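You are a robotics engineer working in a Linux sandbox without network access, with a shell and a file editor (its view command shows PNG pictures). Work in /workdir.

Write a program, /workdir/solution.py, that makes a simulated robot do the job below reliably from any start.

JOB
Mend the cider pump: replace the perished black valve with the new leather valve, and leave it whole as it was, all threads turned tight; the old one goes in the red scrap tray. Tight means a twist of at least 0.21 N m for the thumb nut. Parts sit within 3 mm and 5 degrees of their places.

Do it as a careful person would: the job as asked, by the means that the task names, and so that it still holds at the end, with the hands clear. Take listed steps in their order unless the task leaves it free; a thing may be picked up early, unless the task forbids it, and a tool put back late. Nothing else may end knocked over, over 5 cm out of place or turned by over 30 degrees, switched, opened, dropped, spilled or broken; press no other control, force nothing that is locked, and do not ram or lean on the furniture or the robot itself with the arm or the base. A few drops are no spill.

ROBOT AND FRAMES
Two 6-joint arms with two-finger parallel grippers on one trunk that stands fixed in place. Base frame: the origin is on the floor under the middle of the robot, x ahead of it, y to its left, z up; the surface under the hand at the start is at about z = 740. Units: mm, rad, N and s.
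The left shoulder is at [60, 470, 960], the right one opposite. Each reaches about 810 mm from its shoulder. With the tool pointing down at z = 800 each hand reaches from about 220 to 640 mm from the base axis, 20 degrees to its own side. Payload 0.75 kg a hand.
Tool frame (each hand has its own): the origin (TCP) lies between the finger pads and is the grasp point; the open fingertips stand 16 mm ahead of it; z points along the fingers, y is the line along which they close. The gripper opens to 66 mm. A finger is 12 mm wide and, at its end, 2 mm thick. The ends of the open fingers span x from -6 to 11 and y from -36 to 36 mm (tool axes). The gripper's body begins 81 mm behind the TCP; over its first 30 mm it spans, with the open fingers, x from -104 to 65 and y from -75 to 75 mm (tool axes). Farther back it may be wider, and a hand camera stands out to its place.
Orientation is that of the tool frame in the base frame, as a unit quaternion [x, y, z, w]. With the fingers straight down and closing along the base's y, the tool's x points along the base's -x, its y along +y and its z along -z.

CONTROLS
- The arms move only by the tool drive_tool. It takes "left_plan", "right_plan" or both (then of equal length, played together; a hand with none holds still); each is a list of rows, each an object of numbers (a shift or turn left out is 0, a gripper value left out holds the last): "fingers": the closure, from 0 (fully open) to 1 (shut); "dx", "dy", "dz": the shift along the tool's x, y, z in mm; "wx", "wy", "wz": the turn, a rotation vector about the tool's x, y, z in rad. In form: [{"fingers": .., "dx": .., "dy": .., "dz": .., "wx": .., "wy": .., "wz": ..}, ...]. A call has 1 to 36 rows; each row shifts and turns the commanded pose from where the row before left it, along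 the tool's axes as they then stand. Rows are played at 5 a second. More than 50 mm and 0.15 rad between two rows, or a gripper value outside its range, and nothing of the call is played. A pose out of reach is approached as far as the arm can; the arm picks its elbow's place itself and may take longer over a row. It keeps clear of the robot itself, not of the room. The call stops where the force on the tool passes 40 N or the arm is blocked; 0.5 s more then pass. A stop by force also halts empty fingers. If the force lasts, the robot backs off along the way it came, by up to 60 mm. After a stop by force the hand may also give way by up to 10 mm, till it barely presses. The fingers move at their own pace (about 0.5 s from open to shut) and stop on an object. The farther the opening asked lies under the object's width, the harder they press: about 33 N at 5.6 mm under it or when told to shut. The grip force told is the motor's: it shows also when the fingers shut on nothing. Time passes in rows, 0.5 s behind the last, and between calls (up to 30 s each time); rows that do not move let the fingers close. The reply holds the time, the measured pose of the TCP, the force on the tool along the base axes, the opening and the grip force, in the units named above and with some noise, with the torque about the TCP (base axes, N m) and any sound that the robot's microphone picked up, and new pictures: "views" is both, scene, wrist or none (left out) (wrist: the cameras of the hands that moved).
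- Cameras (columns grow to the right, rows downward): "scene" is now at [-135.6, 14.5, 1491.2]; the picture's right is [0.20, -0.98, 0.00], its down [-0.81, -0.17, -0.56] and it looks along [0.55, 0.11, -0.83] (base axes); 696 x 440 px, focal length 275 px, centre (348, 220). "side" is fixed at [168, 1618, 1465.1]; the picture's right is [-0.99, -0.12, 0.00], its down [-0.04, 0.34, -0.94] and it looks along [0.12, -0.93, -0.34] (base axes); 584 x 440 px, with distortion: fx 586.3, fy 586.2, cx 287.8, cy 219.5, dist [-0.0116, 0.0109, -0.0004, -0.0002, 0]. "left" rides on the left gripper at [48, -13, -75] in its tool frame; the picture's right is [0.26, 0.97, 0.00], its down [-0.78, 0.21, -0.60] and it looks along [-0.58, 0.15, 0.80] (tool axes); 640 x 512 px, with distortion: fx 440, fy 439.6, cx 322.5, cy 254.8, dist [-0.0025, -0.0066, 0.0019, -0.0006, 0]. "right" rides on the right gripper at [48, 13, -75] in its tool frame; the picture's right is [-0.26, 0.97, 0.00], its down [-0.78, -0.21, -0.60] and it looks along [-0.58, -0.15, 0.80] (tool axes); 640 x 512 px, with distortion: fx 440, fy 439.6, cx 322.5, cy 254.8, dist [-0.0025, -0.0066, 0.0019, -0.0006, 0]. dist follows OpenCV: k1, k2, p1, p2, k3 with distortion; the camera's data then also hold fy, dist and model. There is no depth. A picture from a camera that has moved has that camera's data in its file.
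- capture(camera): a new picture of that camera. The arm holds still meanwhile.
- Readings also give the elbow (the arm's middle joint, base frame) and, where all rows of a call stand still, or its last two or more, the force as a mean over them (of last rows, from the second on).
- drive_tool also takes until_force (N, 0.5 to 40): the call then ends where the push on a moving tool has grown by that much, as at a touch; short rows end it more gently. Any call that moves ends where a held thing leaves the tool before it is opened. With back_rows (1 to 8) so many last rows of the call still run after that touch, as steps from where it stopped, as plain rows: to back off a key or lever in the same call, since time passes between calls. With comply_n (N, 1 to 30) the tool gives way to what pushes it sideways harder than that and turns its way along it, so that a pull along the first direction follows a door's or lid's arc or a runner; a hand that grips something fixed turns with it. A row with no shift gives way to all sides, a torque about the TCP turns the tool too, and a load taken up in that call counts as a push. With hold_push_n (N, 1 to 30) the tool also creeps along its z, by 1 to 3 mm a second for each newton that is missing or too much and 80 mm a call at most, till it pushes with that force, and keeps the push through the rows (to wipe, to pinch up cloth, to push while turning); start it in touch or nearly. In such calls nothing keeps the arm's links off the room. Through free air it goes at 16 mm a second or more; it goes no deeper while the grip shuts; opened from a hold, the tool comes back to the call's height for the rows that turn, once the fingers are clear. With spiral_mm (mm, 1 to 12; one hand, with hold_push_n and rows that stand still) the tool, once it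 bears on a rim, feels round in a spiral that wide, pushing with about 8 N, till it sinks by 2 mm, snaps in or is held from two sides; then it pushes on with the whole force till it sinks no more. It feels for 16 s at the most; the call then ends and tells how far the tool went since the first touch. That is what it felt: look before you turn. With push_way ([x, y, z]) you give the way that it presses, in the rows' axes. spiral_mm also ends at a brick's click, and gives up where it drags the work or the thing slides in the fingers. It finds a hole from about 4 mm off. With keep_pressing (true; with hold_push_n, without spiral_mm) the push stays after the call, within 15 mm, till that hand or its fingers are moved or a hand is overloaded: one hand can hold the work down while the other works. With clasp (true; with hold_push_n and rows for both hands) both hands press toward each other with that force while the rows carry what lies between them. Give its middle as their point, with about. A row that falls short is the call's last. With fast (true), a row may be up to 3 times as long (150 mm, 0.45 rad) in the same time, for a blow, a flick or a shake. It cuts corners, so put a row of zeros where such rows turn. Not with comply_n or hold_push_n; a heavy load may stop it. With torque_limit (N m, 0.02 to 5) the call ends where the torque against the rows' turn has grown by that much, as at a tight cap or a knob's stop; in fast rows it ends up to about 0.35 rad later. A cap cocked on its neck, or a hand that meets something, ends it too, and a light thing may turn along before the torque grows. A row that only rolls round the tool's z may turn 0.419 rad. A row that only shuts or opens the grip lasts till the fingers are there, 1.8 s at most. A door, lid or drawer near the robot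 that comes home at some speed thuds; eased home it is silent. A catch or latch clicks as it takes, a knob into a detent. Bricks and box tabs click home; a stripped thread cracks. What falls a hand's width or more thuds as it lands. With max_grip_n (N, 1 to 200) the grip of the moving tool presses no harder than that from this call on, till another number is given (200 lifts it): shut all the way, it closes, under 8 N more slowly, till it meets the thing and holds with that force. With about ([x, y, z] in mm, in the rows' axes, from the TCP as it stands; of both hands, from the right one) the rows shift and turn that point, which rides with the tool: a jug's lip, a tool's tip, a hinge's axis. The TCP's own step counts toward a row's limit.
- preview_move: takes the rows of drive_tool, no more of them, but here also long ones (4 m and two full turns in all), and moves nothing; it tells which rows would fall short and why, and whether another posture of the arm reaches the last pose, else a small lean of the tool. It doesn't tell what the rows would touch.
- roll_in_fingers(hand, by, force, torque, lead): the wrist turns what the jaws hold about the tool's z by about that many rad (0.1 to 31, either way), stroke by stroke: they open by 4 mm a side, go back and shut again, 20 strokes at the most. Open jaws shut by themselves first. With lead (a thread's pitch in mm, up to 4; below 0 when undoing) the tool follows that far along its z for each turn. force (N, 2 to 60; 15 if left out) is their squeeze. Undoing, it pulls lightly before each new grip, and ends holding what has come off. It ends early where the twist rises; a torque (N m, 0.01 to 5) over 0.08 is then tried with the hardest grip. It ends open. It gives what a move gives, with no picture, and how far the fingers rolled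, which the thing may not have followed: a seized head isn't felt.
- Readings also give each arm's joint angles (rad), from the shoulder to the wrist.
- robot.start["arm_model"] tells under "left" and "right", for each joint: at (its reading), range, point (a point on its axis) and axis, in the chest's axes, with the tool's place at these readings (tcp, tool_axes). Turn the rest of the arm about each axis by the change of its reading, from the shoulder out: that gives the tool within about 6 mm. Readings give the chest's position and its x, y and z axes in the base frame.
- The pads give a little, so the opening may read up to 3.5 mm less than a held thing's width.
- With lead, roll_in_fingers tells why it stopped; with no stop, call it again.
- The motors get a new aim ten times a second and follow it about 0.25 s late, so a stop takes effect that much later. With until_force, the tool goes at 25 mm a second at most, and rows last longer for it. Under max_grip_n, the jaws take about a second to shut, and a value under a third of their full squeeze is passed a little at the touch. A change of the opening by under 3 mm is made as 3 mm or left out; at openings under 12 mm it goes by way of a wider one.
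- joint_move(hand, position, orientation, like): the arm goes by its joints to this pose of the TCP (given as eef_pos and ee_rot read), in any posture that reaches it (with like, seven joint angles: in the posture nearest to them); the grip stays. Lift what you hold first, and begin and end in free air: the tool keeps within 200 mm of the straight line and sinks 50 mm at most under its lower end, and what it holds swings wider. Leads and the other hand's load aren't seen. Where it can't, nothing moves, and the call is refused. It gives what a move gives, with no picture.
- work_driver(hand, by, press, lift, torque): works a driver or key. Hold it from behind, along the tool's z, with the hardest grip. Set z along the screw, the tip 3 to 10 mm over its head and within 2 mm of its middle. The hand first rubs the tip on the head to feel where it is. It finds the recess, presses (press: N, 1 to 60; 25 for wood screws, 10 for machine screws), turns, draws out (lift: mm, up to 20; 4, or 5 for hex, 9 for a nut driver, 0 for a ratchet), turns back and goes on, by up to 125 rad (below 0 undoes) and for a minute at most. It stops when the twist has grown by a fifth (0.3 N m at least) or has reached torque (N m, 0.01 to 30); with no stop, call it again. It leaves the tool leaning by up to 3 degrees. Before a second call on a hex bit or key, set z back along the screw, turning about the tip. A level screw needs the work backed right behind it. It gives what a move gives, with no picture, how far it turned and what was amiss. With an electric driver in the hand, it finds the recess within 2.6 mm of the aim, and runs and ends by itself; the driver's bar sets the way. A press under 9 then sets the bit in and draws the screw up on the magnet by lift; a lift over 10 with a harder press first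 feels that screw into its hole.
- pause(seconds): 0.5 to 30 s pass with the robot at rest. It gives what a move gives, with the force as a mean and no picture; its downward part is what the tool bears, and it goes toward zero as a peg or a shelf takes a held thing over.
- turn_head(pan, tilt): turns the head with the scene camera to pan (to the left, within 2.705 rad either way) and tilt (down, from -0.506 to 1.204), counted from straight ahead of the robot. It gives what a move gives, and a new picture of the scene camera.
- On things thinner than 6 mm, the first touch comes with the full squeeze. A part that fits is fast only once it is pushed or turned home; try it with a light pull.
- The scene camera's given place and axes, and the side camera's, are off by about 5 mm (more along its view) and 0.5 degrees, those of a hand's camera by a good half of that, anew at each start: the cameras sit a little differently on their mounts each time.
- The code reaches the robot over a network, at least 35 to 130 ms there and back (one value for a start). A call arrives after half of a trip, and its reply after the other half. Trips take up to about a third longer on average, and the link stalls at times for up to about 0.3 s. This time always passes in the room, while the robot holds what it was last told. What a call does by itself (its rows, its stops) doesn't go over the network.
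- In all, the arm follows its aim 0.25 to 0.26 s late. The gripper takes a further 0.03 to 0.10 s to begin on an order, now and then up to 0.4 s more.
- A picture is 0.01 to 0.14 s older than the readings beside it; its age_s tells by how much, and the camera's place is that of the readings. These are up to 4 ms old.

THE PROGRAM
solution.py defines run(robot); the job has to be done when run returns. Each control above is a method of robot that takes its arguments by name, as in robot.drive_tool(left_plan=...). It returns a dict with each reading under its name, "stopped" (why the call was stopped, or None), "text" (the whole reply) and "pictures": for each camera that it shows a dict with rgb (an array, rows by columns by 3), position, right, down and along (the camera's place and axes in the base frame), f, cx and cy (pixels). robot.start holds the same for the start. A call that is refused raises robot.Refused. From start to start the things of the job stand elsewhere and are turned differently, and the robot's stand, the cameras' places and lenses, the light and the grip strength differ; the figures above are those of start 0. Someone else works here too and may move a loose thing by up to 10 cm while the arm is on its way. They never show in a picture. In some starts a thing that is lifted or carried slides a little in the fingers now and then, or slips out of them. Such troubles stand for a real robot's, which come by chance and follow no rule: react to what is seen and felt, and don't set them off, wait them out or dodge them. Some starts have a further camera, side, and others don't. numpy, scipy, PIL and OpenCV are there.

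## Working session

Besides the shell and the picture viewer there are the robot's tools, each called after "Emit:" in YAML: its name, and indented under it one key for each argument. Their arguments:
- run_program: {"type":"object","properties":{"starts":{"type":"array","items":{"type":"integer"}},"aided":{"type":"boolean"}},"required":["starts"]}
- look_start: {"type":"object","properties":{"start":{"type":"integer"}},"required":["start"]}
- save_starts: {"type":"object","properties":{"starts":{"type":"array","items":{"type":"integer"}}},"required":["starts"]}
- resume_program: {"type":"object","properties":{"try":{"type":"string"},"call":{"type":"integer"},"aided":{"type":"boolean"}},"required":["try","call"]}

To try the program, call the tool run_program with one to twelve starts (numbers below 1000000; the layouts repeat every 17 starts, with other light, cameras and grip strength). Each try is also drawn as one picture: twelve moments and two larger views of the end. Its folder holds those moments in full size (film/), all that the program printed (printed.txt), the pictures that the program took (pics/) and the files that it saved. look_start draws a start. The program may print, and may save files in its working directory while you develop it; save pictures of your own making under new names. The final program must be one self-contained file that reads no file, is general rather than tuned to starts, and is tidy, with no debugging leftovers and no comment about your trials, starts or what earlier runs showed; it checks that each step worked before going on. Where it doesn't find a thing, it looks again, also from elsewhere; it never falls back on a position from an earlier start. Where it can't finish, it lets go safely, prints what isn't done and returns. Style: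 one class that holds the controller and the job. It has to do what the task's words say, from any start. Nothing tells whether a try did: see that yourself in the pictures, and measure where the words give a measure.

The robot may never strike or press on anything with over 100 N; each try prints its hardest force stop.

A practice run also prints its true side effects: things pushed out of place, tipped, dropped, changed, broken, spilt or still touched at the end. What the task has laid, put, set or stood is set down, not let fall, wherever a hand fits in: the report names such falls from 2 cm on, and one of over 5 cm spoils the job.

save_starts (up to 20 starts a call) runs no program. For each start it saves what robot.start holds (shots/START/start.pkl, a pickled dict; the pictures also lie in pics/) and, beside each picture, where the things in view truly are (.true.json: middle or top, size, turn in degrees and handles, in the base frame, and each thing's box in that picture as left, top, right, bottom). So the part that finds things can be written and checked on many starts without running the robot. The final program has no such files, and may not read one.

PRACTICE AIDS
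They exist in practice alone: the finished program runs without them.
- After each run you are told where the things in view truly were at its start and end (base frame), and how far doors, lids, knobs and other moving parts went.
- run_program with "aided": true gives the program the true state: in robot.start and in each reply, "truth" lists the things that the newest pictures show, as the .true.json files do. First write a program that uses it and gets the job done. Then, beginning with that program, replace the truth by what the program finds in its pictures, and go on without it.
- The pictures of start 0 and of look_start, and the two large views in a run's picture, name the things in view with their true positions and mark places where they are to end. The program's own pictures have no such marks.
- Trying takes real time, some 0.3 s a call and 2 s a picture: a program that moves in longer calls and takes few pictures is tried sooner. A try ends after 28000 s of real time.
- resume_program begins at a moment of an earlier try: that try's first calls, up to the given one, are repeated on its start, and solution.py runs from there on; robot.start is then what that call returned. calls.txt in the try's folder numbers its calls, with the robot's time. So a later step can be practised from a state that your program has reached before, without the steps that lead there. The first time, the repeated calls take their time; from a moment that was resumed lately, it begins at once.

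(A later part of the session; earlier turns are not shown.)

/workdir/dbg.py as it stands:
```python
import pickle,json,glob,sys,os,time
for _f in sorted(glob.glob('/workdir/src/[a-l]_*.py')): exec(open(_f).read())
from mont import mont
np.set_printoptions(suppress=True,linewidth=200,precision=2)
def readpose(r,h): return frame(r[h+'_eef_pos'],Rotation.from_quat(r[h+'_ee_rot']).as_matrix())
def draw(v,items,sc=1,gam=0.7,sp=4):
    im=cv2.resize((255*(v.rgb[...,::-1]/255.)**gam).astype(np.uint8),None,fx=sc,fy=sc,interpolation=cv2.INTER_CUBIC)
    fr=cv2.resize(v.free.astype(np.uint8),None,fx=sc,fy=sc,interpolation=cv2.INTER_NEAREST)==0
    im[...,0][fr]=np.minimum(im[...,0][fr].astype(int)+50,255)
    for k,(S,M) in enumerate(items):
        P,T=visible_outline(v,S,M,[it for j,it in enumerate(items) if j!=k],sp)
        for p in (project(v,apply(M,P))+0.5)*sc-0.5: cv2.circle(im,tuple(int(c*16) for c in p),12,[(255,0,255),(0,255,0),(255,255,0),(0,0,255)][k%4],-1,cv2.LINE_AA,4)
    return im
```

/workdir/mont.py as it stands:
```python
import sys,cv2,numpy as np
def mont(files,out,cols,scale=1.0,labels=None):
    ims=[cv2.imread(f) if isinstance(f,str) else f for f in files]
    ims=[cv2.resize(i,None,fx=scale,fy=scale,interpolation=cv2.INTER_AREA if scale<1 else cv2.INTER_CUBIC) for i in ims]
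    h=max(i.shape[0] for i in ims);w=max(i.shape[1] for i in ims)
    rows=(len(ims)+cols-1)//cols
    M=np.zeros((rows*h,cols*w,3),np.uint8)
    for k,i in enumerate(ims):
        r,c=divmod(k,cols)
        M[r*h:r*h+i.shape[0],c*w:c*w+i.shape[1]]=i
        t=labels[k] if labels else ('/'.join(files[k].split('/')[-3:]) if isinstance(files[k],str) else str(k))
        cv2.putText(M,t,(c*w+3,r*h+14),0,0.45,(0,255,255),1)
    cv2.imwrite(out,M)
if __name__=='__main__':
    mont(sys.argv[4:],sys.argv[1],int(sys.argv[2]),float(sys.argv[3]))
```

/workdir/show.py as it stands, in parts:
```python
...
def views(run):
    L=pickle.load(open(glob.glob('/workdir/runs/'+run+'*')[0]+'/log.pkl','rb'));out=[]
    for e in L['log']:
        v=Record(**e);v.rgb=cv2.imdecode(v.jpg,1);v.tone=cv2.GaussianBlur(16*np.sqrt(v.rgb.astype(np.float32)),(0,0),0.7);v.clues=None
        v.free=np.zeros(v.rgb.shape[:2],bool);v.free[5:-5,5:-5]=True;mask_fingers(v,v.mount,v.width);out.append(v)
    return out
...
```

```bash
cd /workdir; sed -n '/STEP 3 /,$p' runs/030_start0/dev.txt | cut -c1-190 | head -120; cat show.py trk.py t22.py
```

```text
  #338 t560 === STEP 3 barrel
  #338 t560 take barrel left lean 1.22 merit 0.90 to [285. 280. 740.]
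  #341 t570 went left [338.4  70.9 882.6] off [ 0.7 -0.6 -0.2] 5s
  #342 t570 v38 foot ok q0.81 c0.77 n521 d [-4.   2.4  1.2] tilt 0.3 
  #343 t572 settle x0 [ 0.2 -0.1  0.5] [-0.1 -0.2  0.4]
  #344 t572 v39 foot ok q0.83 c0.72 n561 d [ 0.   0.4 -0.3] tilt 0.1 
  #346 t575 settle x1 [-0.   0.5 -0.8] [-0.3  0.   0.3]
  #348 t577 clamp left barrel 54.8 33.0
  #350 t580 settle x2 [ 0.5 -0.1  5.7] [-0.5 -0.7  0.1]
  #352 t582 settle x2 [ 0.6 -0.2  3.6] [-0.3 -1.  -0.2]
  #353 t583 settle x1 [ 0.2 -0.4  2.4] [-0.2 -0.6 -0.1]
  #355 t585 settle x2 [ 1.  -0.6  3. ] [ 0.1 -1.  -0.3]
  #356 t586 settle x1 [ 0.5 -0.1  1.5] [ 0.1 -0.4 -0. ]
  #358 t587 v40 barrel ok q0.94 c0.85 n67 d [ 0.5 -0.3 -0. ] tilt 0.8 err [-0.7 -0.3 -0.4] true [390.0, 65.0, 875.0] yaw -107 tilt 0
  #360 t594 went left [284.5 274.7 858.7] off [ 3.1 -2.9  2.2] 7s
  #361 t594 v41 barrel ok q0.92 c0.78 n66 d [ 0.1 -0.3  0. ] tilt 0.7 err [-0.7  3.7  0.1] true [285.0, 273.0, 832.0] yaw -13 tilt 0
  #362 t597 settle x0 [-0.2  3.  -0. ] [ 0.8 -0.  -0. ]
  #366 t601 lower 0.0 aside [-0.3 -2.1] F [-4.1, 4.0, 15.3]
  #370 t605 v42 barrel ok q0.72 c0.79 n339 d [-0.1 -0.5  1.1] tilt 0.2 err [-1.   4.7  1.1] true [282.0, 277.0, 790.0] yaw -13 tilt 0
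Done: lift off the barrel, plunger and head
  #370 t605 === STEP 4 guard
  #370 t605 take guard left lean 0.75 merit 1.02 to [285. 200. 740.]
  #373 t615 went left [357.5  72.8 851.8] off [ 0.8 -0.7  9.9] 6s
  #374 t615 v43 foot ok q0.69 c0.64 n374 d [ 0.1 -0.2  0.2] tilt 0.5 
  #374 t615 v43 guard ok q0.58 c1.00 n152 d [-0.6  0.3 -0.4] tilt 0.1 err [-1.6  0.3  0.1] true [390.0, 64.0, 799.0] yaw -107 tilt 0
  #376 t618 settle x1 [ 0.4 -0.1 -0.1] [ 0.5  0.1 -0. ]
  #377 t618 v44 foot ok q0.54 c0.67 n568 d [-0.7 -0.   1.2] tilt 0.6 
  #377 t618 v44 guard BAD q0.48 c1.00 n211 d [ 1.2 -0.2 -0.5] tilt 0.1 err [-0.4  0.1 -0.4] true [390.0, 64.0, 799.0] yaw -107 tilt 0
  #377 t618 v44 guard BAD q0.48 c1.00 n211 d [ 1.2 -0.2 -0.5] tilt 0.1 err [-0.4  0.1 -0.4] true [390.0, 64.0, 799.0] yaw -107 tilt 0
  #377 t618 RECOVER guard
  #379 t623 went left [ 208.9   96.  1091.7] off [-0.9  1.2 -0.5] 3s
  #380 t623 v45 guard BAD q0.00 c1.00 n0 d [422.3  59.1 740. ] tilt 0.0 err [ 27.9  -4.5 -45.5] true [390.0, 64.0, 799.0] yaw -107 tilt 0
  #381 t626 went left [ 284.8   82.9 1091.7] off [ 0.7 -0.   0.7] 2s
  #382 t626 v46 guard BAD q0.00 c1.00 n0 d [411.1  62.7 740. ] tilt 0.0 err [ 16.7  -0.8 -45.5] true [390.0, 64.0, 799.0] yaw -107 tilt 0
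  #383 t628 went left [ 119.2  106.4 1091.7] off [-1.6  3.4  1.8] 3s
  #384 t628 v47 guard BAD q0.29 c1.00 n52 d [264.4 261.4 753.7] tilt 1.7 err [-130.3  197.6  -31.8] true [390.0, 64.0, 799.0] yaw -107 tilt 0
  #386 t633 went left [ 300.  380. 1060.] off [ 3.1 -0.9  1. ] 3s
  #387 t636 went right [ 287.2  -86.3 1093.7] off [-1.8  1.6 -7. ] 3s
  #388 t636 v48 guard ok q0.60 c1.00 n50 d [ 600.  -102.6  761.7] tilt 2.5 err [ 205.1 -166.1  -23.8] true [390.0, 64.0, 799.0] yaw -107 tilt 0
  #389 t640 went right [ 511.4 -135.1  934.9] off [-1.7  3.  -0.2] 4s
  #390 t640 v49 guard ok q0.54 c1.00 n92 d [ 5.8 -6.7  2.4] tilt 0.2 err [ 211.4 -173.   -21.3] true [390.0, 64.0, 799.0] yaw -107 tilt 0
Done: take out the valve guard
  #390 t640 === STEP 5 old valve
  #390 t640 take old valve right lean 0.75 merit 0.91 to [ 460.6 -170.7  748.8]
  #394 t649 went right [353.   57.5 841.7] off [0.4 0.4 0.5] 6s
  #395 t649 v50 foot ok q0.52 c0.56 n745 d [2.1 2.1 3.1] tilt 0.8 
  #396 t651 settle x0 [ 0.6 -1.1 -0.4] [ 0.2  0.2 -0.2]
  #397 t651 v51 foot BAD q0.48 c0.69 n735 d [0.1 0.2 0.9] tilt 0.4 
  #397 t651 v51 foot BAD q0.48 c0.69 n735 d [0.1 0.2 0.9] tilt 0.4 
  #397 t651 RECOVER foot
  #399 t658 went right [ 300. -380. 1060.] off [-3.8 -1.   1.1] 6s
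  #400 t660 went left [ 208.9   96.1 1091.7] off [-1.6  0.4  2.3] 3s
  #401 t660 v52 foot ok q0.88 c0.72 n496 d [393.5  65.7 737.4] tilt 0.3 
  #402 t667 went left [ 272.3   86.5 1021.4] off [-0.1 -2.8  1.7] 6s
  #403 t667 v53 foot ok q0.84 c0.72 n601 d [-0.1 -0.7 -2.5] tilt 0.4 
  #403 t667 take old valve right lean 0.75 merit 0.90 to [ 460.6 -170.7  748.8]
  #405 t672 went left [ 300.  380. 1060.] off [ 1.9 -0.8 -0. ] 3s
  #406 t677 went right [352.5  59.  841.7] off [-2.7  2.2 -4.6] 4s
  #407 t677 v54 foot ok q0.55 c0.62 n727 d [-0.  -1.6  0.1] tilt 0.3 
  #409 t680 settle x1 [ 0.7 -1.5  0.4] [-0.4  0.3 -0.1]
  #410 t680 v55 foot BAD q0.48 c0.70 n732 d [-0.5  0.7  0.7] tilt 0.5 
  #410 t680 v55 foot BAD q0.48 c0.70 n732 d [-0.5  0.7  0.7] tilt 0.5 
  #410 t680 RECOVER foot
  #412 t686 went right [ 300. -380. 1060.] off [-2.7  0.5  1.2] 6s
  #413 t689 went left [ 209.6   95.2 1091.7] off [-0.7  1.3 -0.1] 3s
  #414 t689 v56 foot ok q0.86 c0.69 n498 d [394.7  62.8 738.5] tilt 0.4 
  #415 t696 went left [ 273.5   83.7 1021.4] off [-1.8 -0.2 -1.7] 7s
  #416 t696 v57 foot ok q0.84 c0.66 n605 d [-0.4  0.7 -1.4] tilt 0.6 
  #416 t696 take old valve right lean 0.75 merit 0.93 to [ 460.6 -170.7  748.8]
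  #418 t702 went left [ 300.  380. 1060.] off [1.7 0.9 0.8] 3s
  #419 t706 went right [353.   57.6 841.7] off [ 0.4  0.6 -1.2] 4s
  #420 t706 v58 foot ok q0.54 c0.52 n709 d [ 0.1 -0.7 -0.1] tilt 0.2 
  #422 t709 settle x1 [-0.  -1.2 -0.9] [-0.2  0.8 -0.1]
  #423 t709 v59 foot BAD q0.47 c0.60 n724 d [-1.   1.   0.8] tilt 0.5 
  #423 t709 v59 foot BAD q0.47 c0.60 n724 d [-1.   1.   0.8] tilt 0.5 
  #423 t709 RECOVER foot
  #425 t716 went right [ 300. -380. 1060.] off [-3.  -0.3  2.9] 7s
  #426 t719 went left [ 209.7   95.2 1091.7] off [-3.1 -0.4 -0.3] 3s
  #427 t719 v60 foot ok q0.87 c0.67 n497 d [393.3  62.5 739.6] tilt 0.3 
  #428 t726 went left [ 272.1   83.6 1021.4] off [-1.2 -1.1 -0.4] 7s
  #429 t726 v61 foot ok q0.83 c0.67 n603 d [ 1.7  0.6 -0.7] tilt 0.6 
  #429 t726 take old valve right lean 0.75 merit 0.93 to [ 460.6 -170.7  748.8]
  #431 t732 went left [ 300.  380. 1060.] off [-0.3 -0.3  0.8] 3s
  #432 t736 went right [353.9  57.2 841.7] off [-1.4  1.6 -4.8] 4s
  #433 t736 v62 foot ok q0.56 c0.54 n735 d [-0.7 -0.1  0.3] tilt 0.1 
  #434 t738 settle x0 [ 1.7 -0.8  0.4] [ 0.1  0.2 -0.3]
  #435 t738 v63 foot BAD q0.47 c0.71 n732 d [-0.2  0.4  0.7] tilt 0.8 
  #435 t738 v63 foot BAD q0.47 c0.71 n732 d [-0.2  0.4  0.7] tilt 0.8 
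  #435 t738 RECOVER foot
  #437 t744 went right [ 300. -380. 1060.] off [-2.9 -1.7  1.2] 7s
  #438 t748 went left [ 210.1   95.3 1091.7] off [-1.3  0.1  0.6] 3s
  #439 t748 v64 foot ok q0.86 c0.69 n498 d [393.7  63.1 739.3] tilt 0.2 
  #440 t754 went left [ 272.5   84.1 1021.4] off [-0.4 -0.3 -0.1] 6s
  #441 t754 v65 foot ok q0.85 c0.68 n606 d [ 0.4 -0.1 -1. ] tilt 0.5 
  #441 t754 take old valve right lean 0.75 merit 0.94 to [ 460.6 -170.7  748.8]
  #443 t760 went left [ 300.  380. 1060.] off [ 2.1 -0.  -1.6] 3s
  #444 t764 went right [353.   57.1 841.7] off [-1.7  2.1 -4.3] 4s
  #445 t764 v66 foot ok q0.55 c0.55 n725 d [ 0.   0.1 -0.3] tilt 0.2 
  #447 t767 settle x1 [ 0.7 -1.  -0.4] [ 0.1  0.5 -0.1]
  #448 t767 v67 foot BAD q0.48 c0.68 n732 d [-0.5  0.8  1. ] tilt 0.7 
  #448 t767 v67 foot BAD q0.48 c0.68 n732 d [-0.5  0.8  1. ] tilt 0.7 
  #448 t767 RECOVER foot
  #450 t774 went right [ 300. -380. 1060.] off [-3.1 -2.1  1.7] 7s
  #451 t777 went left [ 209.7   95.4 1091.7] off [-2.   1.4  1. ] 3s
  #452 t777 v68 foot ok q0.87 c0.70 n497 d [393.5  61.7 739.4] tilt 0.3 
  #453 t784 went left [ 272.4   82.8 1021.4] off [-1.4 -0.5 -0.9] 7s
  #454 t784 v69 foot ok q0.82 c0.65 n603 d [ 0.3  1.7 -0.4] tilt 0.5 
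  #454 t784 take old valve right lean 0.75 merit 0.94 to [ 460.6 -170.7  748.8]
  #456 t790 went left [ 300.  380. 1060.] off [-0.5  0.3 -0.7] 3s
  #457 t794 went right [353.   57.4 841.7] off [-3.1  1.7 -4.3] 4s
  #458 t794 v70 foot ok q0.51 c0.55 n735 d [0.  0.1 0.4] tilt 0.2 
  #460 t797 settle x1 [ 0.4 -0.  -0.6] [0.6 0.5 0.1]
  #461 t797 v71 foot BAD q0.50 c0.65 n724 d [-1.   0.7  0.7] tilt 0.5 
  #461 t797 v71 foot BAD q0.50 c0.65 n724 d [-1.   0.7  0.7] tilt 0.5 
  #461 t797 RECOVER foot
  #463 t804 went right [ 300. -380. 1060.] off [-2.  -0.9  2.7] 7s
  #464 t807 went left [ 209.6   95.6 1091.7] off [-1.2  0.9  1.5] 3s
  #465 t807 v72 foot ok q0.86 c0.68 n497 d [393.1  63.5 739.8] tilt 0.1 
  #466 t814 went left [ 271.9   84.5 1021.4] off [-0.3 -2.1 -0.5] 7s
  #467 t814 v73 foot ok q0.82 c0.65 n604 d [ 0.8 -0.4 -0.4] tilt 0.4 
# show.py RUN cols scale [idx...] : logged views with the fitted outlines
from dbg import *
def views(run):
    L=pickle.load(open(glob.glob('/workdir/runs/'+run+'*')[0]+'/log.pkl','rb'));out=[]
    for e in L['log']:
        v=Record(**e);v.rgb=cv2.imdecode(v.jpg,1);v.tone=cv2.GaussianBlur(16*np.sqrt(v.rgb.astype(np.float32)),(0,0),0.7);v.clues=None
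        v.free=np.zeros(v.rgb.shape[:2],bool);v.free[5:-5,5:-5]=True;mask_fingers(v,v.mount,v.width);out.append(v)
    return out
def marked(v,sc=1):
    if not v.fits: return draw(v,[],sc)
    v.pose=v.fits[-1][3]
    return draw(v,[(PARTS[n].solids,v.pose@inverse(vp)@p) for n,al,p,vp,*_ in v.fits],sc,sp=7)
if __name__=='__main__':
    V=views(sys.argv[1]);idx=[int(a) for a in sys.argv[4:]] or range(len(V))
    mont([marked(V[i]) for i in idx],'v/m1.png',int(sys.argv[2]),float(sys.argv[3]),[f'{i} {V[i].h} {V[i].tag}' for i in idx])
# trk.py RUN [names]: where things truly were at each view, changes only
import pickle,glob,sys
for d in sorted(glob.glob('/workdir/runs/'+sys.argv[1]+'*')):
  L=pickle.load(open(d+'/log.pkl','rb'));print(d[14:],'marks',{k:v[0] for k,v in L['marks'].items()})
  for nm in sys.argv[2:] or ['foot']:
    last=None;out=[]
    for i,e in enumerate(L['log']):
        T=[o for o in e['truth'] or [] if nm in o['name'] and 'centre' in o]
        if not T: continue
        c=[tuple(round(a) for a in (*o['centre'],o['yaw'],o['tilt'])) for o in T]
        if last is None or len(c)!=len(last) or max(abs(a-b) for p,q in zip(c,last) for a,b in zip(p,q))>1: out.append('v%d%s %s'%(i,e['tag'],' '.join(str(p).replace(' ','') for p in c)));last=c
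    print('  ',nm,' | '.join(out))
from dbg import *
import solution
sys.modules['__main__'].Record=Record
L=pickle.load(open(glob.glob('runs/'+sys.argv[1]+'*')[0]+'/log.pkl','rb'))
X=[];Y=[]
for c in L['calls']:
    J=forward(L['arms'][c['h']],c['q'])[2]
    tau=-J.T@np.r_[c['F']/1000,c['M']] if 0 else -(J[:3].T@c['F']/1000+J[3:].T@c['M'])
    e=(c['aim']-c['q'])*1000
    print(c['n'],c['h'][0],'e',e.round(0),'tau',tau.round(2),'F',c['F'].round(0),'z%.1f'%c['tool'][2,3],'S' if c['stop'] else '')
    if not c['stop']: X.append(e);Y.append(tau)
X=np.array(X);Y=np.array(Y)
for j in range(6):
    A=np.c_[X[:,j]/1000,np.ones(len(X))];k,*_=np.linalg.lstsq(A,Y[:,j],rcond=None);print(j,k,np.std(A@k-Y[:,j]).round(3),np.std(Y[:,j]).round(3))
```

```bash
cd /workdir; cat dbg.py; python3 show.py 030_start0 2 1 43 44 50 51
```

```text
import pickle,json,glob,sys,os,time
for _f in sorted(glob.glob('/workdir/src/[a-l]_*.py')): exec(open(_f).read())
from mont import mont
np.set_printoptions(suppress=True,linewidth=200,precision=2)
def readpose(r,h): return frame(r[h+'_eef_pos'],Rotation.from_quat(r[h+'_ee_rot']).as_matrix())
def draw(v,items,sc=1,gam=0.7,sp=4):
    im=cv2.resize((255*(v.rgb[...,::-1]/255.)**gam).astype(np.uint8),None,fx=sc,fy=sc,interpolation=cv2.INTER_CUBIC)
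    fr=cv2.resize(v.free.astype(np.uint8),None,fx=sc,fy=sc,interpolation=cv2.INTER_NEAREST)==0
    im[...,0][fr]=np.minimum(im[...,0][fr].astype(int)+50,255)
    for k,(S,M) in enumerate(items):
        P,T=visible_outline(v,S,M,[it for j,it in enumerate(items) if j!=k],sp)
        for p in (project(v,apply(M,P))+0.5)*sc-0.5: cv2.circle(im,tuple(int(c*16) for c in p),12,[(255,0,255),(0,255,0),(255,255,0),(0,0,255)][k%4],-1,cv2.LINE_AA,4)
    return im
```

View /workdir/v/m1.png

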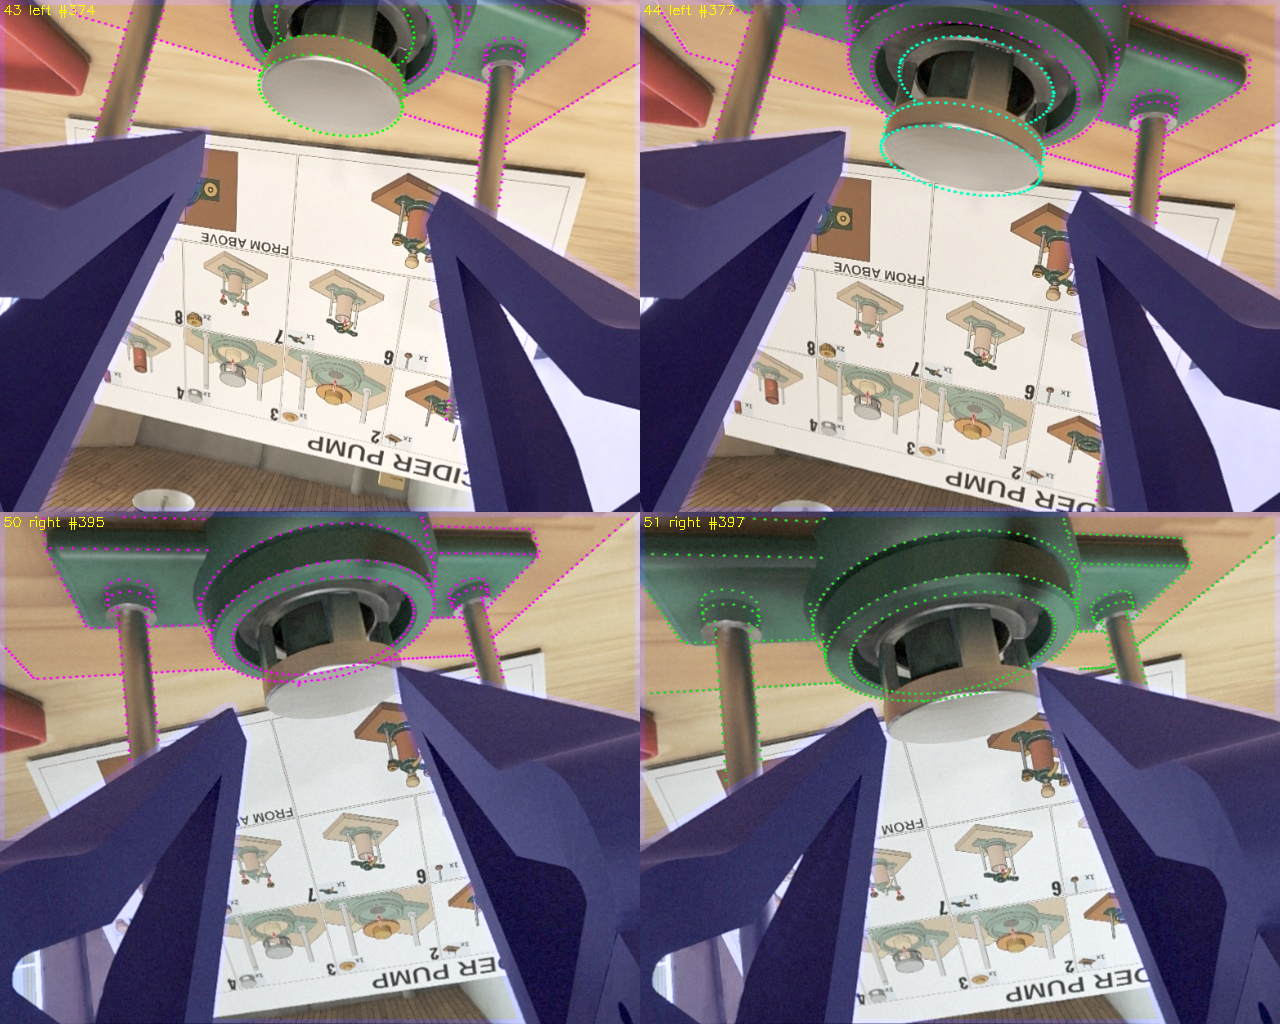

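```bash
cd /workdir; cat > t25.py <<'E'
from show import *
V=views(sys.argv[1])
ims=[]
for i in map(int,sys.argv[2:]):
    v=V[i];im=draw(v,[],2,0.6)[:560]
    ims.append(im[::-1,::-1].copy())
mont(ims,'v/m1.png',1,1.0,['']*len(ims))
E
python3 t25.py 030_start0 44 51
```

```text
(no output)
```

View /workdir/v/m1.png

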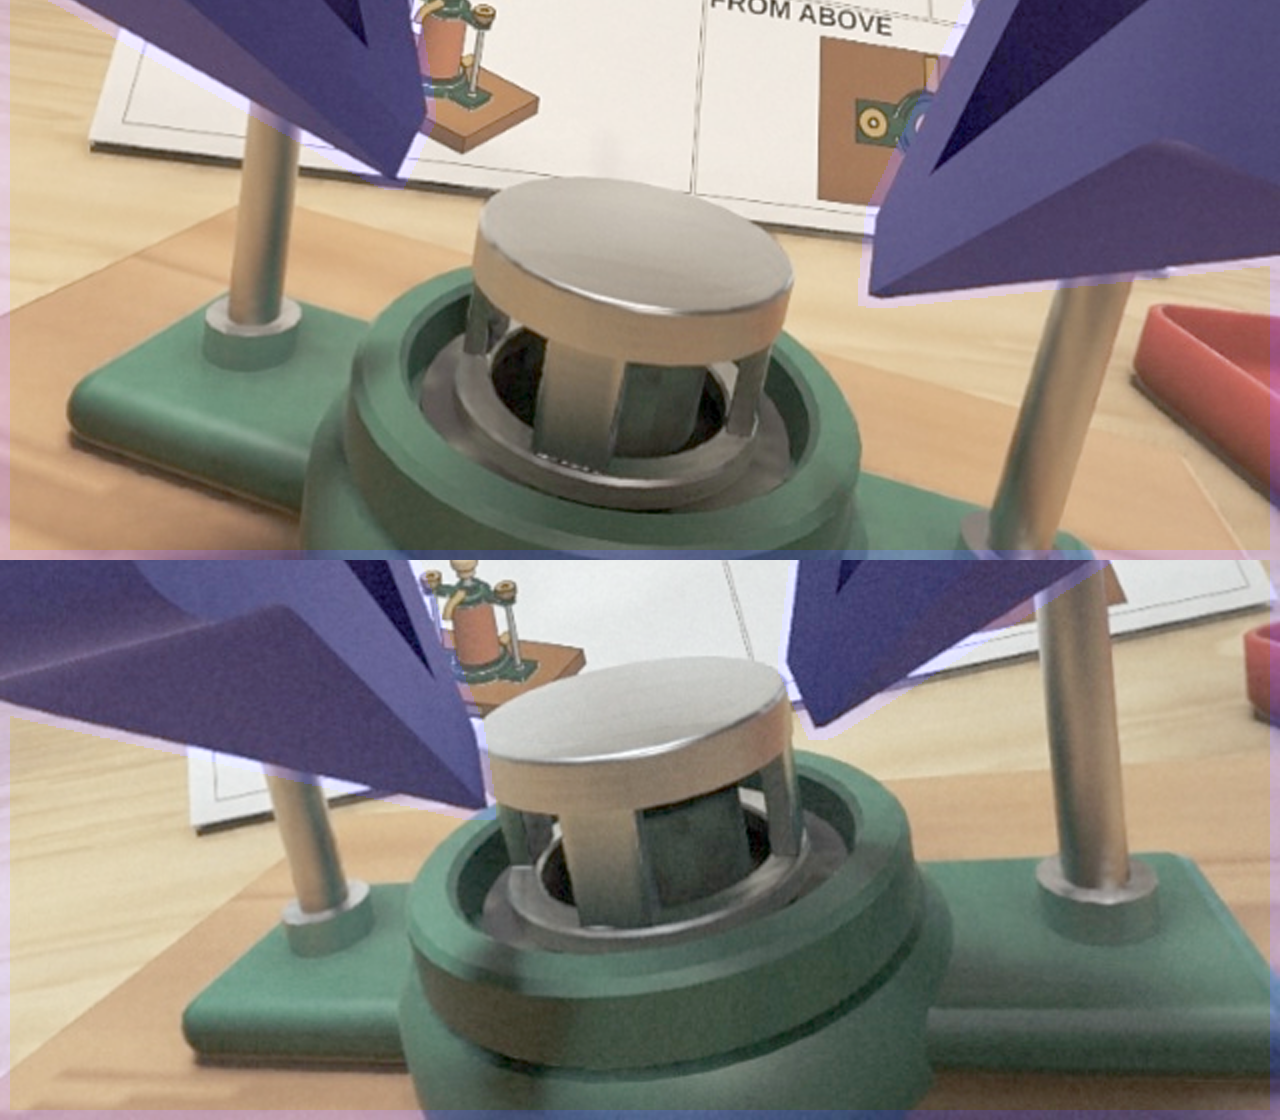

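```bash
cd /workdir; ls runs | tail -12; for r in 031 032 033; do echo == $r; cat runs/$r*/dev.txt | cut -c1-170 | head -30; python3 t22.py $r | head -32; done
```

```text
029_start5
029_start9
030_start0
030_start1
030_start13
030_start3
030_start8
030_start9
031_start9
032_start9
033_start9
034_start9
== 031
  #304 t493 === STEP 3 barrel
  #304 t493 take barrel right lean 1.22 merit 0.89 to [ 285. -280.  740.]
  #306 t497 went left [ 300.  380. 1060.] off [ 1.2 -0.4  3.2] 3s
  #308 t503 went right [314.6  97.4 882.6] off [-2.3  1.7  1.5] 5s
  #309 t503 v0 foot ok q0.70 c0.69 n517 d [ 3.3 -4.5 -0.2] tilt 0.5 
  #310 t505 settle x0 [ 1.2 -1.2  1.4] [ 0.3 -0.  -0.2]
  #311 t505 v1 foot ok q0.64 c0.65 n546 d [-1.1 -0.2 -0.1] tilt 0.6 
  #320 t515 settle x8 [ 2.9 -0.8 -0.1] [ 0.2 -0.7 -0.6]
  #322 t518 clamp right barrel 54.8 32.4
  #324 t520 settle x2 [0.1 0.3 5.9] [ 0.2 -0.3  0.1]
  #326 t522 settle x2 [ 0.2  1.6 11.4] [ 0.7 -0.9 -0.1]
  #328 t524 settle x2 [ 0.3  1.9 17.4] [ 0.9 -1.1 -0.1]
  #330 STOP stopped in row 1 (right hand): the force on the tool passed its limit at 40 N (the readings are from after the stop); the commande
  #330 t526 settle x2 [ 0.5  2.2 23.6] [ 1.  -1.2 -0.1]
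  #331 STOP stopped in row 3 (right hand): the force on the tool passed its limit at 40 N (the readings are from after the stop); the commande
  #332 STOP stopped in row 3 (right hand): the force on the tool passed its limit at 40 N (the readings are from after the stop); the commande
  #332 t529 settle x2 [ 1.1  2.6 29.7] [ 0.8 -1.3 -0.3]
  #333 STOP stopped in row 8 (right hand): the force on the tool passed its limit at 40 N (the readings are from after the stop); the commande
  #334 t531 v2 barrel ok q0.88 c0.86 n68 d [ 2.7  2.5 -0. ] tilt 0.4 err [-0.9 -0.1  0.4] true [365.0, 123.0, 836.0] yaw -76 tilt 1
  #335 STOP stopped in row 5 (right hand): the force on the tool passed its limit at 40 N (the readings are from after the stop); the commande
  #335 t534 RECOVER foot
Stopped, as I find no clear way for the right hand. Not done: lift off the barrel, plunger and head
  #337 t538 went left [ 300.  380. 1060.] off [ 1.  -0.6  3.9] 3s
  #338 STOP stopped in row 4 (right hand): the force on the tool passed its limit at 40 N (the readings are from after the stop); the commande
The right hand could not be cleared: foot
305 r e [ 19.   5.  -7. -19.   0.  14.] tau [ 0.   0.   0.1  0.   0.  -0. ] F [0. 0. 0.] z1065.9 
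306 l e [ -3.  10.  13.   2. -18.   1.] tau [ 0.1 -0.7 -0.5  0.   0.3 -0. ] F [ 1. -0. -3.] z1063.2 
307 r e [  7.  11.  -9. -13.   4.   8.] tau [ 0.7  1.1 -0.8 -0.4 -0.9  0. ] F [-1. -6.  3.] z901.5 
308 r e [  2.  12. -10.  -3.  -3.  -7.] tau [ 1.2  0.8 -1.  -0.5 -1.2 -0.1] F [-1. -7.  2.] z884.1 
310 r e [  1.   8.  -5. -11.  -3.   3.] tau [ 1.2  0.8 -1.  -0.5 -1.1 -0.1] F [-1. -7.  2.] z873.7 
312 r e [ -1.  14.  -9. -10.  -1.   8.] tau [ 1.6  1.3 -0.8 -0.2 -1.6  0. ] F [-2. -9.  3.] z865.9 
313 r e [ -6.   2.   1. -16. -11.  13.] tau [ 0.3 -0.6 -1.5 -0.4 -0.8  0.1] F [-3. -6.  0.] z863.9 
314 r e [ -7.   3.  -0. -15.  -9.  14.] tau [-0.1  0.9 -0.6 -0.3 -0.9 -0. ] F [-3. -6.  2.] z863.6 
315 r e [ -8.   3.   1. -16.  -2.   7.] tau [ 0.3  0.4 -0.8 -0.3 -0.6 -0.1] F [-2. -6.  2.] z864.2 
316 r e [-9.  3.  0. -9. -1. -9.] tau [-0.5  0.   0.  -0.1  0.1 -0.1] F [-1.  0.  0.] z864.5 
317 r e [-11.   2.   1. -11.  -3.  -7.] tau [-1.5  0.6  0.2 -0.1  0.2 -0.1] F [-3.  0.  1.] z864.4 
318 r e [-12.   3.   0. -17.  -1.   4.] tau [-0.4 -1.1 -1.4 -0.4 -0.3 -0. ] F [-3. -4. -1.] z864.0 
319 r e [-13.   3.  -1. -10.  -1.   5.] tau [-1.   0.9  0.1 -0.  -0.2 -0.1] F [-3. -2.  2.] z863.9 
320 r e [-15.   1.   3. -21.  -5.   8.] tau [ 0.2  0.7 -1.  -0.3 -1.1  0. ] F [-4. -7.  2.] z863.9 
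321 r e [ -5.   3.   1. -18.  -2.   7.] tau [ 0.7 -0.  -1.4 -0.5 -0.8 -0. ] F [-2. -8.  1.] z863.9 
322 r e [ -4.   2.   2. -17.  -1.   6.] tau [-0.1  0.1 -0.6 -0.3 -0.4 -0. ] F [-2. -3.  1.] z863.7 
323 r e [ -5. -17.   1.  -3.  -2.  -8.] tau [ 0.2 -1.7  0.   0.   0.6 -0.1] F [ 2.  4. -4.] z863.8 
324 r e [ -5. -29.   0.  -6.  -1.  -7.] tau [-0.9 -3.1 -0.9 -0.2  1.  -0.1] F [ 1.  4. -6.] z863.7 
325 r e [ -4. -39.  -3. -11.   3.  -6.] tau [-2.1 -5.4 -0.5 -0.2  2.3 -0.1] F [  3.  14. -11.] z864.1 
326 r e [ -5. -47.  -3. -11.   2. -11.] tau [-2.  -6.5 -0.9 -0.3  2.5 -0.1] F [  4.  15. -13.] z864.3 
327 r e [ -5. -65.  -0.  -7.  -1. -13.] tau [-3.4 -8.8 -0.8 -0.2  3.9 -0.1] F [  5.  22. -18.] z864.3 
328 r e [ -5. -76.   0.  -7.  -0. -16.] tau [-3.5 -9.9 -1.  -0.3  4.3 -0.1] F [  6.  25. -20.] z864.3 
329 r e [  -5. -100.   15.  -10.   -1.  -21.] tau [ -5.2 -10.7   0.   -0.1   5.6  -0.2] F [  8.  33. -22.] z864.3 
330 r e [0. 0. 0. 0. 0. 0.] tau [ 1.3  0.1 -0.4  0.  -0.7  0. ] F [ 1. -3.  0.] z864.0 S
331 r e [0. 0. 0. 0. 0. 0.] tau [ 1.2 -0.1 -0.4 -0.1 -0.6  0. ] F [ 1. -2.  0.] z864.0 S
332 r e [0. 0. 0. 0. 0. 0.] tau [ 0.5 -0.2 -0.4 -0.  -0.3  0. ] F [ 0. -2. -0.] z864.0 S
333 r e [0. 0. 0. 0. 0. 0.] tau [ 0.2 -0.2 -0.4 -0.1 -0.3  0. ] F [-0. -2. -0.] z864.3 S
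335 r e [0. 0. 0. 0. 0. 0.] tau [ 1.2 -1.  -1.2 -0.5 -0.5 -0.1] F [ 0. -3. -1.] z864.9 S
336 l e [  0.  14.  23.   1. -22.   5.] tau [-0.3  0.1 -0.5 -0.3 -0.3  0. ] F [-2. -0. -1.] z1066.9 
337 l e [  1.  10.  28.  -3. -25.   6.] tau [0.1 0.2 1.1 0.1 0.4 0. ] F [ 3. -0.  3.] z1063.9 
338 r e [0. 0. 0. 0. 0. 0.] tau [ 1.2 -0.1 -1.5 -0.4 -1.1  0.1] F [-2. -7.  1.] z867.5 S
0 [56.2 -0.4] 1.538 1.583
== 032
  #304 t493 === STEP 3 barrel
  #304 t493 take barrel right lean 1.22 merit 0.89 to [ 285. -280.  740.]
  #306 t498 went left [ 300.  380. 1060.] off [ 1.5 -0.4  2.7] 3s
  #308 t503 went right [314.6  97.4 882.6] off [-1.3  1.8  0.4] 6s
  #309 t503 v0 foot ok q0.67 c0.71 n517 d [ 3.1 -4.3 -0.5] tilt 0.4 
  #310 t505 settle x0 [ 1.7 -0.4  0.3] [-0.2 -0.2 -0.1]
  #311 t505 v1 foot ok q0.64 c0.67 n543 d [0.  0.2 0.3] tilt 0.1 
  #320 t516 settle x8 [ 1.8 -0.8 -0.6] [-0.2 -0.1 -0.2]
  #322 t518 clamp right barrel 54.8 33.1
Stopped, as x. Not done: lift off the barrel, plunger and head
305 r e [ 19.   4.  -6. -19.   0.  14.] tau [ 0.1 -0.1  0.1  0.1  0.1  0. ] F [ 1. -0. -0.] z1066.0 
306 l e [ -3.  10.  11.   2. -14.   3.] tau [-0.3 -0.7 -0.8 -0.3  0.3 -0. ] F [-0. -1. -3.] z1062.7 
307 r e [  7.  12.  -9. -10.   5.   7.] tau [ 1.   0.7 -1.1 -0.5 -0.9 -0. ] F [-0. -7.  2.] z901.9 
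308 r e [  3.  10.  -2. -18.  -1.  11.] tau [ 1.3  0.8 -1.  -0.5 -1.3 -0.1] F [-1. -7.  2.] z883.1 
310 r e [  2.  12.  -7. -14.   1.   2.] tau [ 1.4  0.6 -1.2 -0.6 -1.4 -0.1] F [-2. -8.  2.] z874.7 
312 r e [  1.  13.  -9. -12.   0.   8.] tau [ 0.7  1.2 -0.9 -0.2 -1.4  0. ] F [-3. -9.  3.] z864.5 
313 r e [ -2.  -1.   4. -14.  -5.   8.] tau [ 0.4  0.2 -0.4 -0.2 -0.5 -0.1] F [-1. -2.  1.] z863.5 
314 r e [  1.   3.   2. -15.   4.   9.] tau [ 0.5  0.9  0.1  0.  -0.2 -0. ] F [ 0. -2.  2.] z864.2 
315 r e [ -4.   3.   1. -17. -10.   7.] tau [ 0.2  1.  -0.9 -0.2 -1.1  0. ] F [-4. -8.  3.] z864.2 
316 r e [ -4.   2.   3. -11.  -0.   2.] tau [-1.   0.5  0.7  0.1  0.2 -0.1] F [-1.  2.  0.] z864.0 
317 r e [-1.  3.  0. -8.  3.  3.] tau [-0.5  0.8 -0.2 -0.1 -0.2 -0.1] F [-2. -3.  2.] z864.8 
318 r e [ -6.   2.   3. -14.  -8.   7.] tau [-0.1  0.4 -0.6 -0.2 -0.7 -0. ] F [-3. -4.  1.] z864.5 
319 r e [ -6.   3.   2. -13.   1.   8.] tau [-0.1  0.2 -0.8 -0.2 -0.5 -0. ] F [-2. -5.  1.] z864.2 
320 r e [ -7.   3.   0. -11.  -0.   3.] tau [ 0.1  0.7 -0.7 -0.3 -0.7 -0.1] F [-3. -6.  2.] z864.3 
321 r e [ -1.   3.   1. -12.  -1.   6.] tau [ 0.4 -0.  -0.5 -0.1 -0.6 -0. ] F [-1. -3.  0.] z864.2 
322 r e [ -0.   1.   6. -20.   0.  15.] tau [ 0.7  1.  -0.5 -0.2 -0.9 -0.1] F [-2. -6.  2.] z863.9 
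323 r e [ -1.  -8.   8. -14.  -0.   5.] tau [-0.5 -0.2  0.1  0.1 -0.  -0.1] F [-1.  1. -1.] z864.0 
324 r e [ -0. -15.   9.  -9.   1.  -4.] tau [-1.  -2.  -0.2 -0.   0.9 -0.1] F [ 1.  5. -4.] z864.0 
325 r e [ -0. -23.  10.  -4.   0. -13.] tau [-1.6 -2.4  0.6  0.2  1.8 -0.1] F [ 3. 11. -6.] z864.0 
327 r e [  0. -28.   9.  -5.   0. -15.] tau [-1.4 -2.9  0.3  0.1  1.7 -0.1] F [ 3. 10. -7.] z864.0 
328 r e [  0. -32.   4.  -2.   1. -21.] tau [-1.7 -3.6  0.3  0.2  2.  -0.1] F [ 4. 13. -8.] z864.4 
329 r e [  0. -38.   7. -11.   2. -13.] tau [-1.2 -4.9 -0.5 -0.2  2.  -0.2] F [  4.  12. -10.] z864.3 
331 r e [  0. -44.   7. -13.   2. -16.] tau [-1.4 -6.1 -0.7 -0.2  2.4 -0.2] F [  5.  14. -12.] z864.4 
332 r e [  0. -48.   5. -13.   4. -21.] tau [-1.  -6.9 -1.3 -0.5  2.4 -0.2] F [  5.  13. -14.] z864.7 
333 r e [ -0. -55.   6. -13.   4. -25.] tau [-1.4 -7.4 -1.4 -0.6  2.6 -0.3] F [  4.  14. -14.] z864.8 
335 r e [ -1. -62.   7. -11.   3. -30.] tau [-0.9 -7.7 -1.1 -0.5  2.9 -0.3] F [  7.  17. -15.] z864.9 
336 r e [ -1. -67.   7.  -9.   3. -34.] tau [-1.8 -7.8 -0.6 -0.4  3.3 -0.3] F [  6.  19. -16.] z865.1 
337 r e [ -1. -72.   4.  -4.   6. -42.] tau [-1.7 -8.  -0.5 -0.4  3.4 -0.4] F [  7.  20. -17.] z865.2 
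339 r e [ -2. -80.   6.  -6.   4. -43.] tau [-2.  -8.9 -0.5 -0.4  3.9 -0.4] F [  8.  23. -18.] z865.4 
340 r e [ -1. -84.   3.  -2.   7. -50.] tau [-3.  -9.6 -0.4 -0.4  4.5 -0.5] F [  8.  26. -20.] z865.5 
341 r e [ -2. -91.   4.   2.   6. -56.] tau [ -3.5 -10.1   0.3  -0.3   5.4  -0.5] F [ 10.  31. -22.] z865.7 
0 [51.2 -0.6] 1.15 1.172
== 033
  #304 t493 === STEP 3 barrel
  #304 t493 take barrel right lean 1.22 merit 0.89 to [ 285. -280.  740.]
  #306 t497 went left [ 300.  380. 1060.] off [ 1.6 -0.6  2.9] 3s
  #308 t503 went right [314.6  97.4 882.6] off [-1.6  2.1  1. ] 6s
  #309 t503 v0 foot ok q0.71 c0.70 n516 d [ 3.4 -4.2 -0.3] tilt 0.5 
  #310 t505 settle x0 [ 1.5 -0.6 -0.3] [-0.  -0.1 -0.1]
  #311 t505 v1 foot ok q0.62 c0.67 n541 d [-0.7  0.   0.1] tilt 0.3 
  #320 t516 settle x8 [ 1.9 -0.1 -0.9] [-0.2 -0.2  0.1]
q [1.32, 0.92, 1.24, -1.64, 0.79, 2.03] [128.0, -204.0, 1094.0]
time: 525.5
left_eef_pos: [301.7, 382.3, 1066.0]
left_ee_rot: [0.014, 1.0, 0.007, 0.014]
left_contact_force: [0.8, -0.7, 0.1]
left_wrist_torque: [-0.02, -0.02, 0.02]
left_width: 38.1
left_gripper_force: 0.1
left_joint angles: [0.367, -0.351, 0.0, 1.909, -0.023, 1.562, 0.339]
left_elbow: [16.1, 487.1, 1262.1]
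right_eef_pos: [356.3, 118.7, 855.4]
right_ee_rot: [-0.197, 0.808, 0.116, 0.543]
right_contact_force: [6.9, 20.4, -15.1]
right_wrist_torque: [0.5, -0.1, -0.14]
right_width: 54.8
right_gripper_force: 32.6
right_joint angles: [1.321, 0.913, 0.0, 1.236, -1.576, 0.784, 1.977]
right_elbow: [127.8, -205.1, 1096.0]
right joints allow a turn about the tool's z of: [1.047, -4.887]
chest position: [0.1, 0.3, 959.9]
chest axes: [[1.0, 0.0, -0.0002], [0.0, 1.0, -0.0003], [0.0002, 0.0003, 1.0]]
Stopped, as x. Not done: lift off the barrel, plunger and head
305 r e [ 19.   4.  -6. -19.   0.  14.] tau [ 0.1 -0.1  0.1  0.1  0.1  0. ] F [ 1. -0. -0.] z1066.0 
306 l e [ -4.  10.  13.   2. -15.   2.] tau [-0.4 -0.7 -0.8 -0.3  0.3 -0. ] F [-0. -2. -3.] z1062.9 
307 r e [  8.  12. -11.  -7.   6.   4.] tau [ 1.   0.6 -1.1 -0.5 -0.9 -0.1] F [-0. -7.  2.] z901.4 
308 r e [ 4. 11. -8. -7.  1. -1.] tau [ 1.3  0.8 -1.  -0.5 -1.3 -0.1] F [-1. -7.  2.] z883.6 
310 r e [  2.  12.  -8. -11.   1.   2.] tau [ 1.4  0.7 -1.2 -0.6 -1.4 -0.1] F [-2. -8.  2.] z875.4 
312 r e [ 1. 11. -8. -5. -2.  3.] tau [ 0.7  1.2 -0.9 -0.2 -1.4  0.1] F [-3. -9.  3.] z864.6 
313 r e [ -5.   1.   2. -14. -11.  12.] tau [ 0.7  0.7 -0.8 -0.2 -1.1  0. ] F [-2. -7.  2.] z864.3 
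314 r e [ -5.   1.   2. -15.  -9.  12.] tau [-0.   0.  -1.2 -0.5 -0.8 -0.1] F [-4. -6.  1.] z864.1 
315 r e [ -5.   1.   1. -13.  -0.   8.] tau [ 0.2 -0.3 -1.3 -0.4 -0.7  0. ] F [-3. -6.  1.] z863.7 
316 r e [ -6.   1.   2. -16.  -2.   6.] tau [-0.1 -0.3 -0.9 -0.2 -0.4  0. ] F [-2. -4.  0.] z863.7 
317 r e [ -1.   2.   0. -11.   6.   7.] tau [-0.6 -0.2  0.  -0.1  0.4 -0.1] F [-0.  1. -0.] z864.1 
318 r e [ -7.   2.  -1. -15.  -6.   7.] tau [ 0.8  0.2 -0.9 -0.3 -0.9  0. ] F [-2. -5.  1.] z863.7 
319 r e [ -8.   1.   2. -19.  -1.   7.] tau [ 0.7 -0.3 -1.4 -0.6 -0.6 -0.1] F [-2. -7.  0.] z863.9 
320 r e [ -2.   3.  -1. -10.   7.   3.] tau [ 0.3  0.7 -0.1 -0.1 -0.3 -0.1] F [-1. -3.  2.] z864.7 
321 r e [ -1.   2.   1. -12.   3.  10.] tau [ 0.2  0.3 -0.5 -0.1 -0.6 -0. ] F [-2. -4.  1.] z864.5 
322 r e [ -1. -12.   4.  -9.   3.   3.] tau [-1.2 -1.8  0.1  0.1  0.9  0.1] F [ 1.  6. -4.] z863.5 
323 r e [ -0. -25.   7. -12.   1.   6.] tau [-0.1 -3.  -0.3 -0.1  1.   0. ] F [ 3.  7. -6.] z862.2 
324 r e [ -0.   0.   3. -20.   3.   3.] tau [-0.5 -0.4 -0.  -0.2  0.1 -0.2] F [-1.  1. -1.] z863.8 
325 r e [  2.   8.  -0. -14.   4.  11.] tau [ 0.5  1.2 -0.5 -0.2 -0.8 -0.1] F [-2. -6.  3.] z860.0 
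326 r e [  2. -10.   3.  -3.   2.   0.] tau [-0.5 -0.4  0.2  0.1  0.6  0. ] F [ 1.  2. -1.] z859.3 
327 r e [ 1. -9.  1. -3.  2.  1.] tau [-1.1  0.9  1.2  0.3  0.5 -0.1] F [0. 4. 1.] z859.4 
328 r e [  1. -27.   4.   4.   1. -14.] tau [-1.1 -1.7  1.2  0.5  1.5 -0.1] F [ 4. 11. -5.] z859.4 
329 r e [  1. -42.   7.  -2.   4. -19.] tau [-1.1 -4.7  0.4  0.1  2.4 -0.1] F [  6.  16. -10.] z859.8 
330 r e [  0. -56.   5.  -0.   7. -32.] tau [-1.8 -5.8  0.1 -0.1  2.9 -0.3] F [  5.  17. -13.] z860.3 
331 r e [ -0. -71.   5.   3.   8. -44.] tau [-1.9 -7.   0.1 -0.2  3.4 -0.4] F [  7.  20. -15.] z860.7 
332 r e [ -3. -41.   6. -18.   2. -13.] tau [-1.5 -5.8 -1.9 -0.7  1.8 -0.1] F [  1.   8. -10.] z878.2 
333 r e [ -5. -41.   7. -28.   0. -14.] tau [-0.5 -1.1 -0.2 -0.   0.4  0. ] F [ 0.  2. -2.] z877.2 
0 [11.5 -0.2] 0.89 0.892
1 [93.  -0.1] 0.909 2.254
2 [34.8 -0.5] 0.718 0.741
3 [12.3 -0.1] 0.254 0.272
4 [101.5   0.1] 1.147 1.269
```

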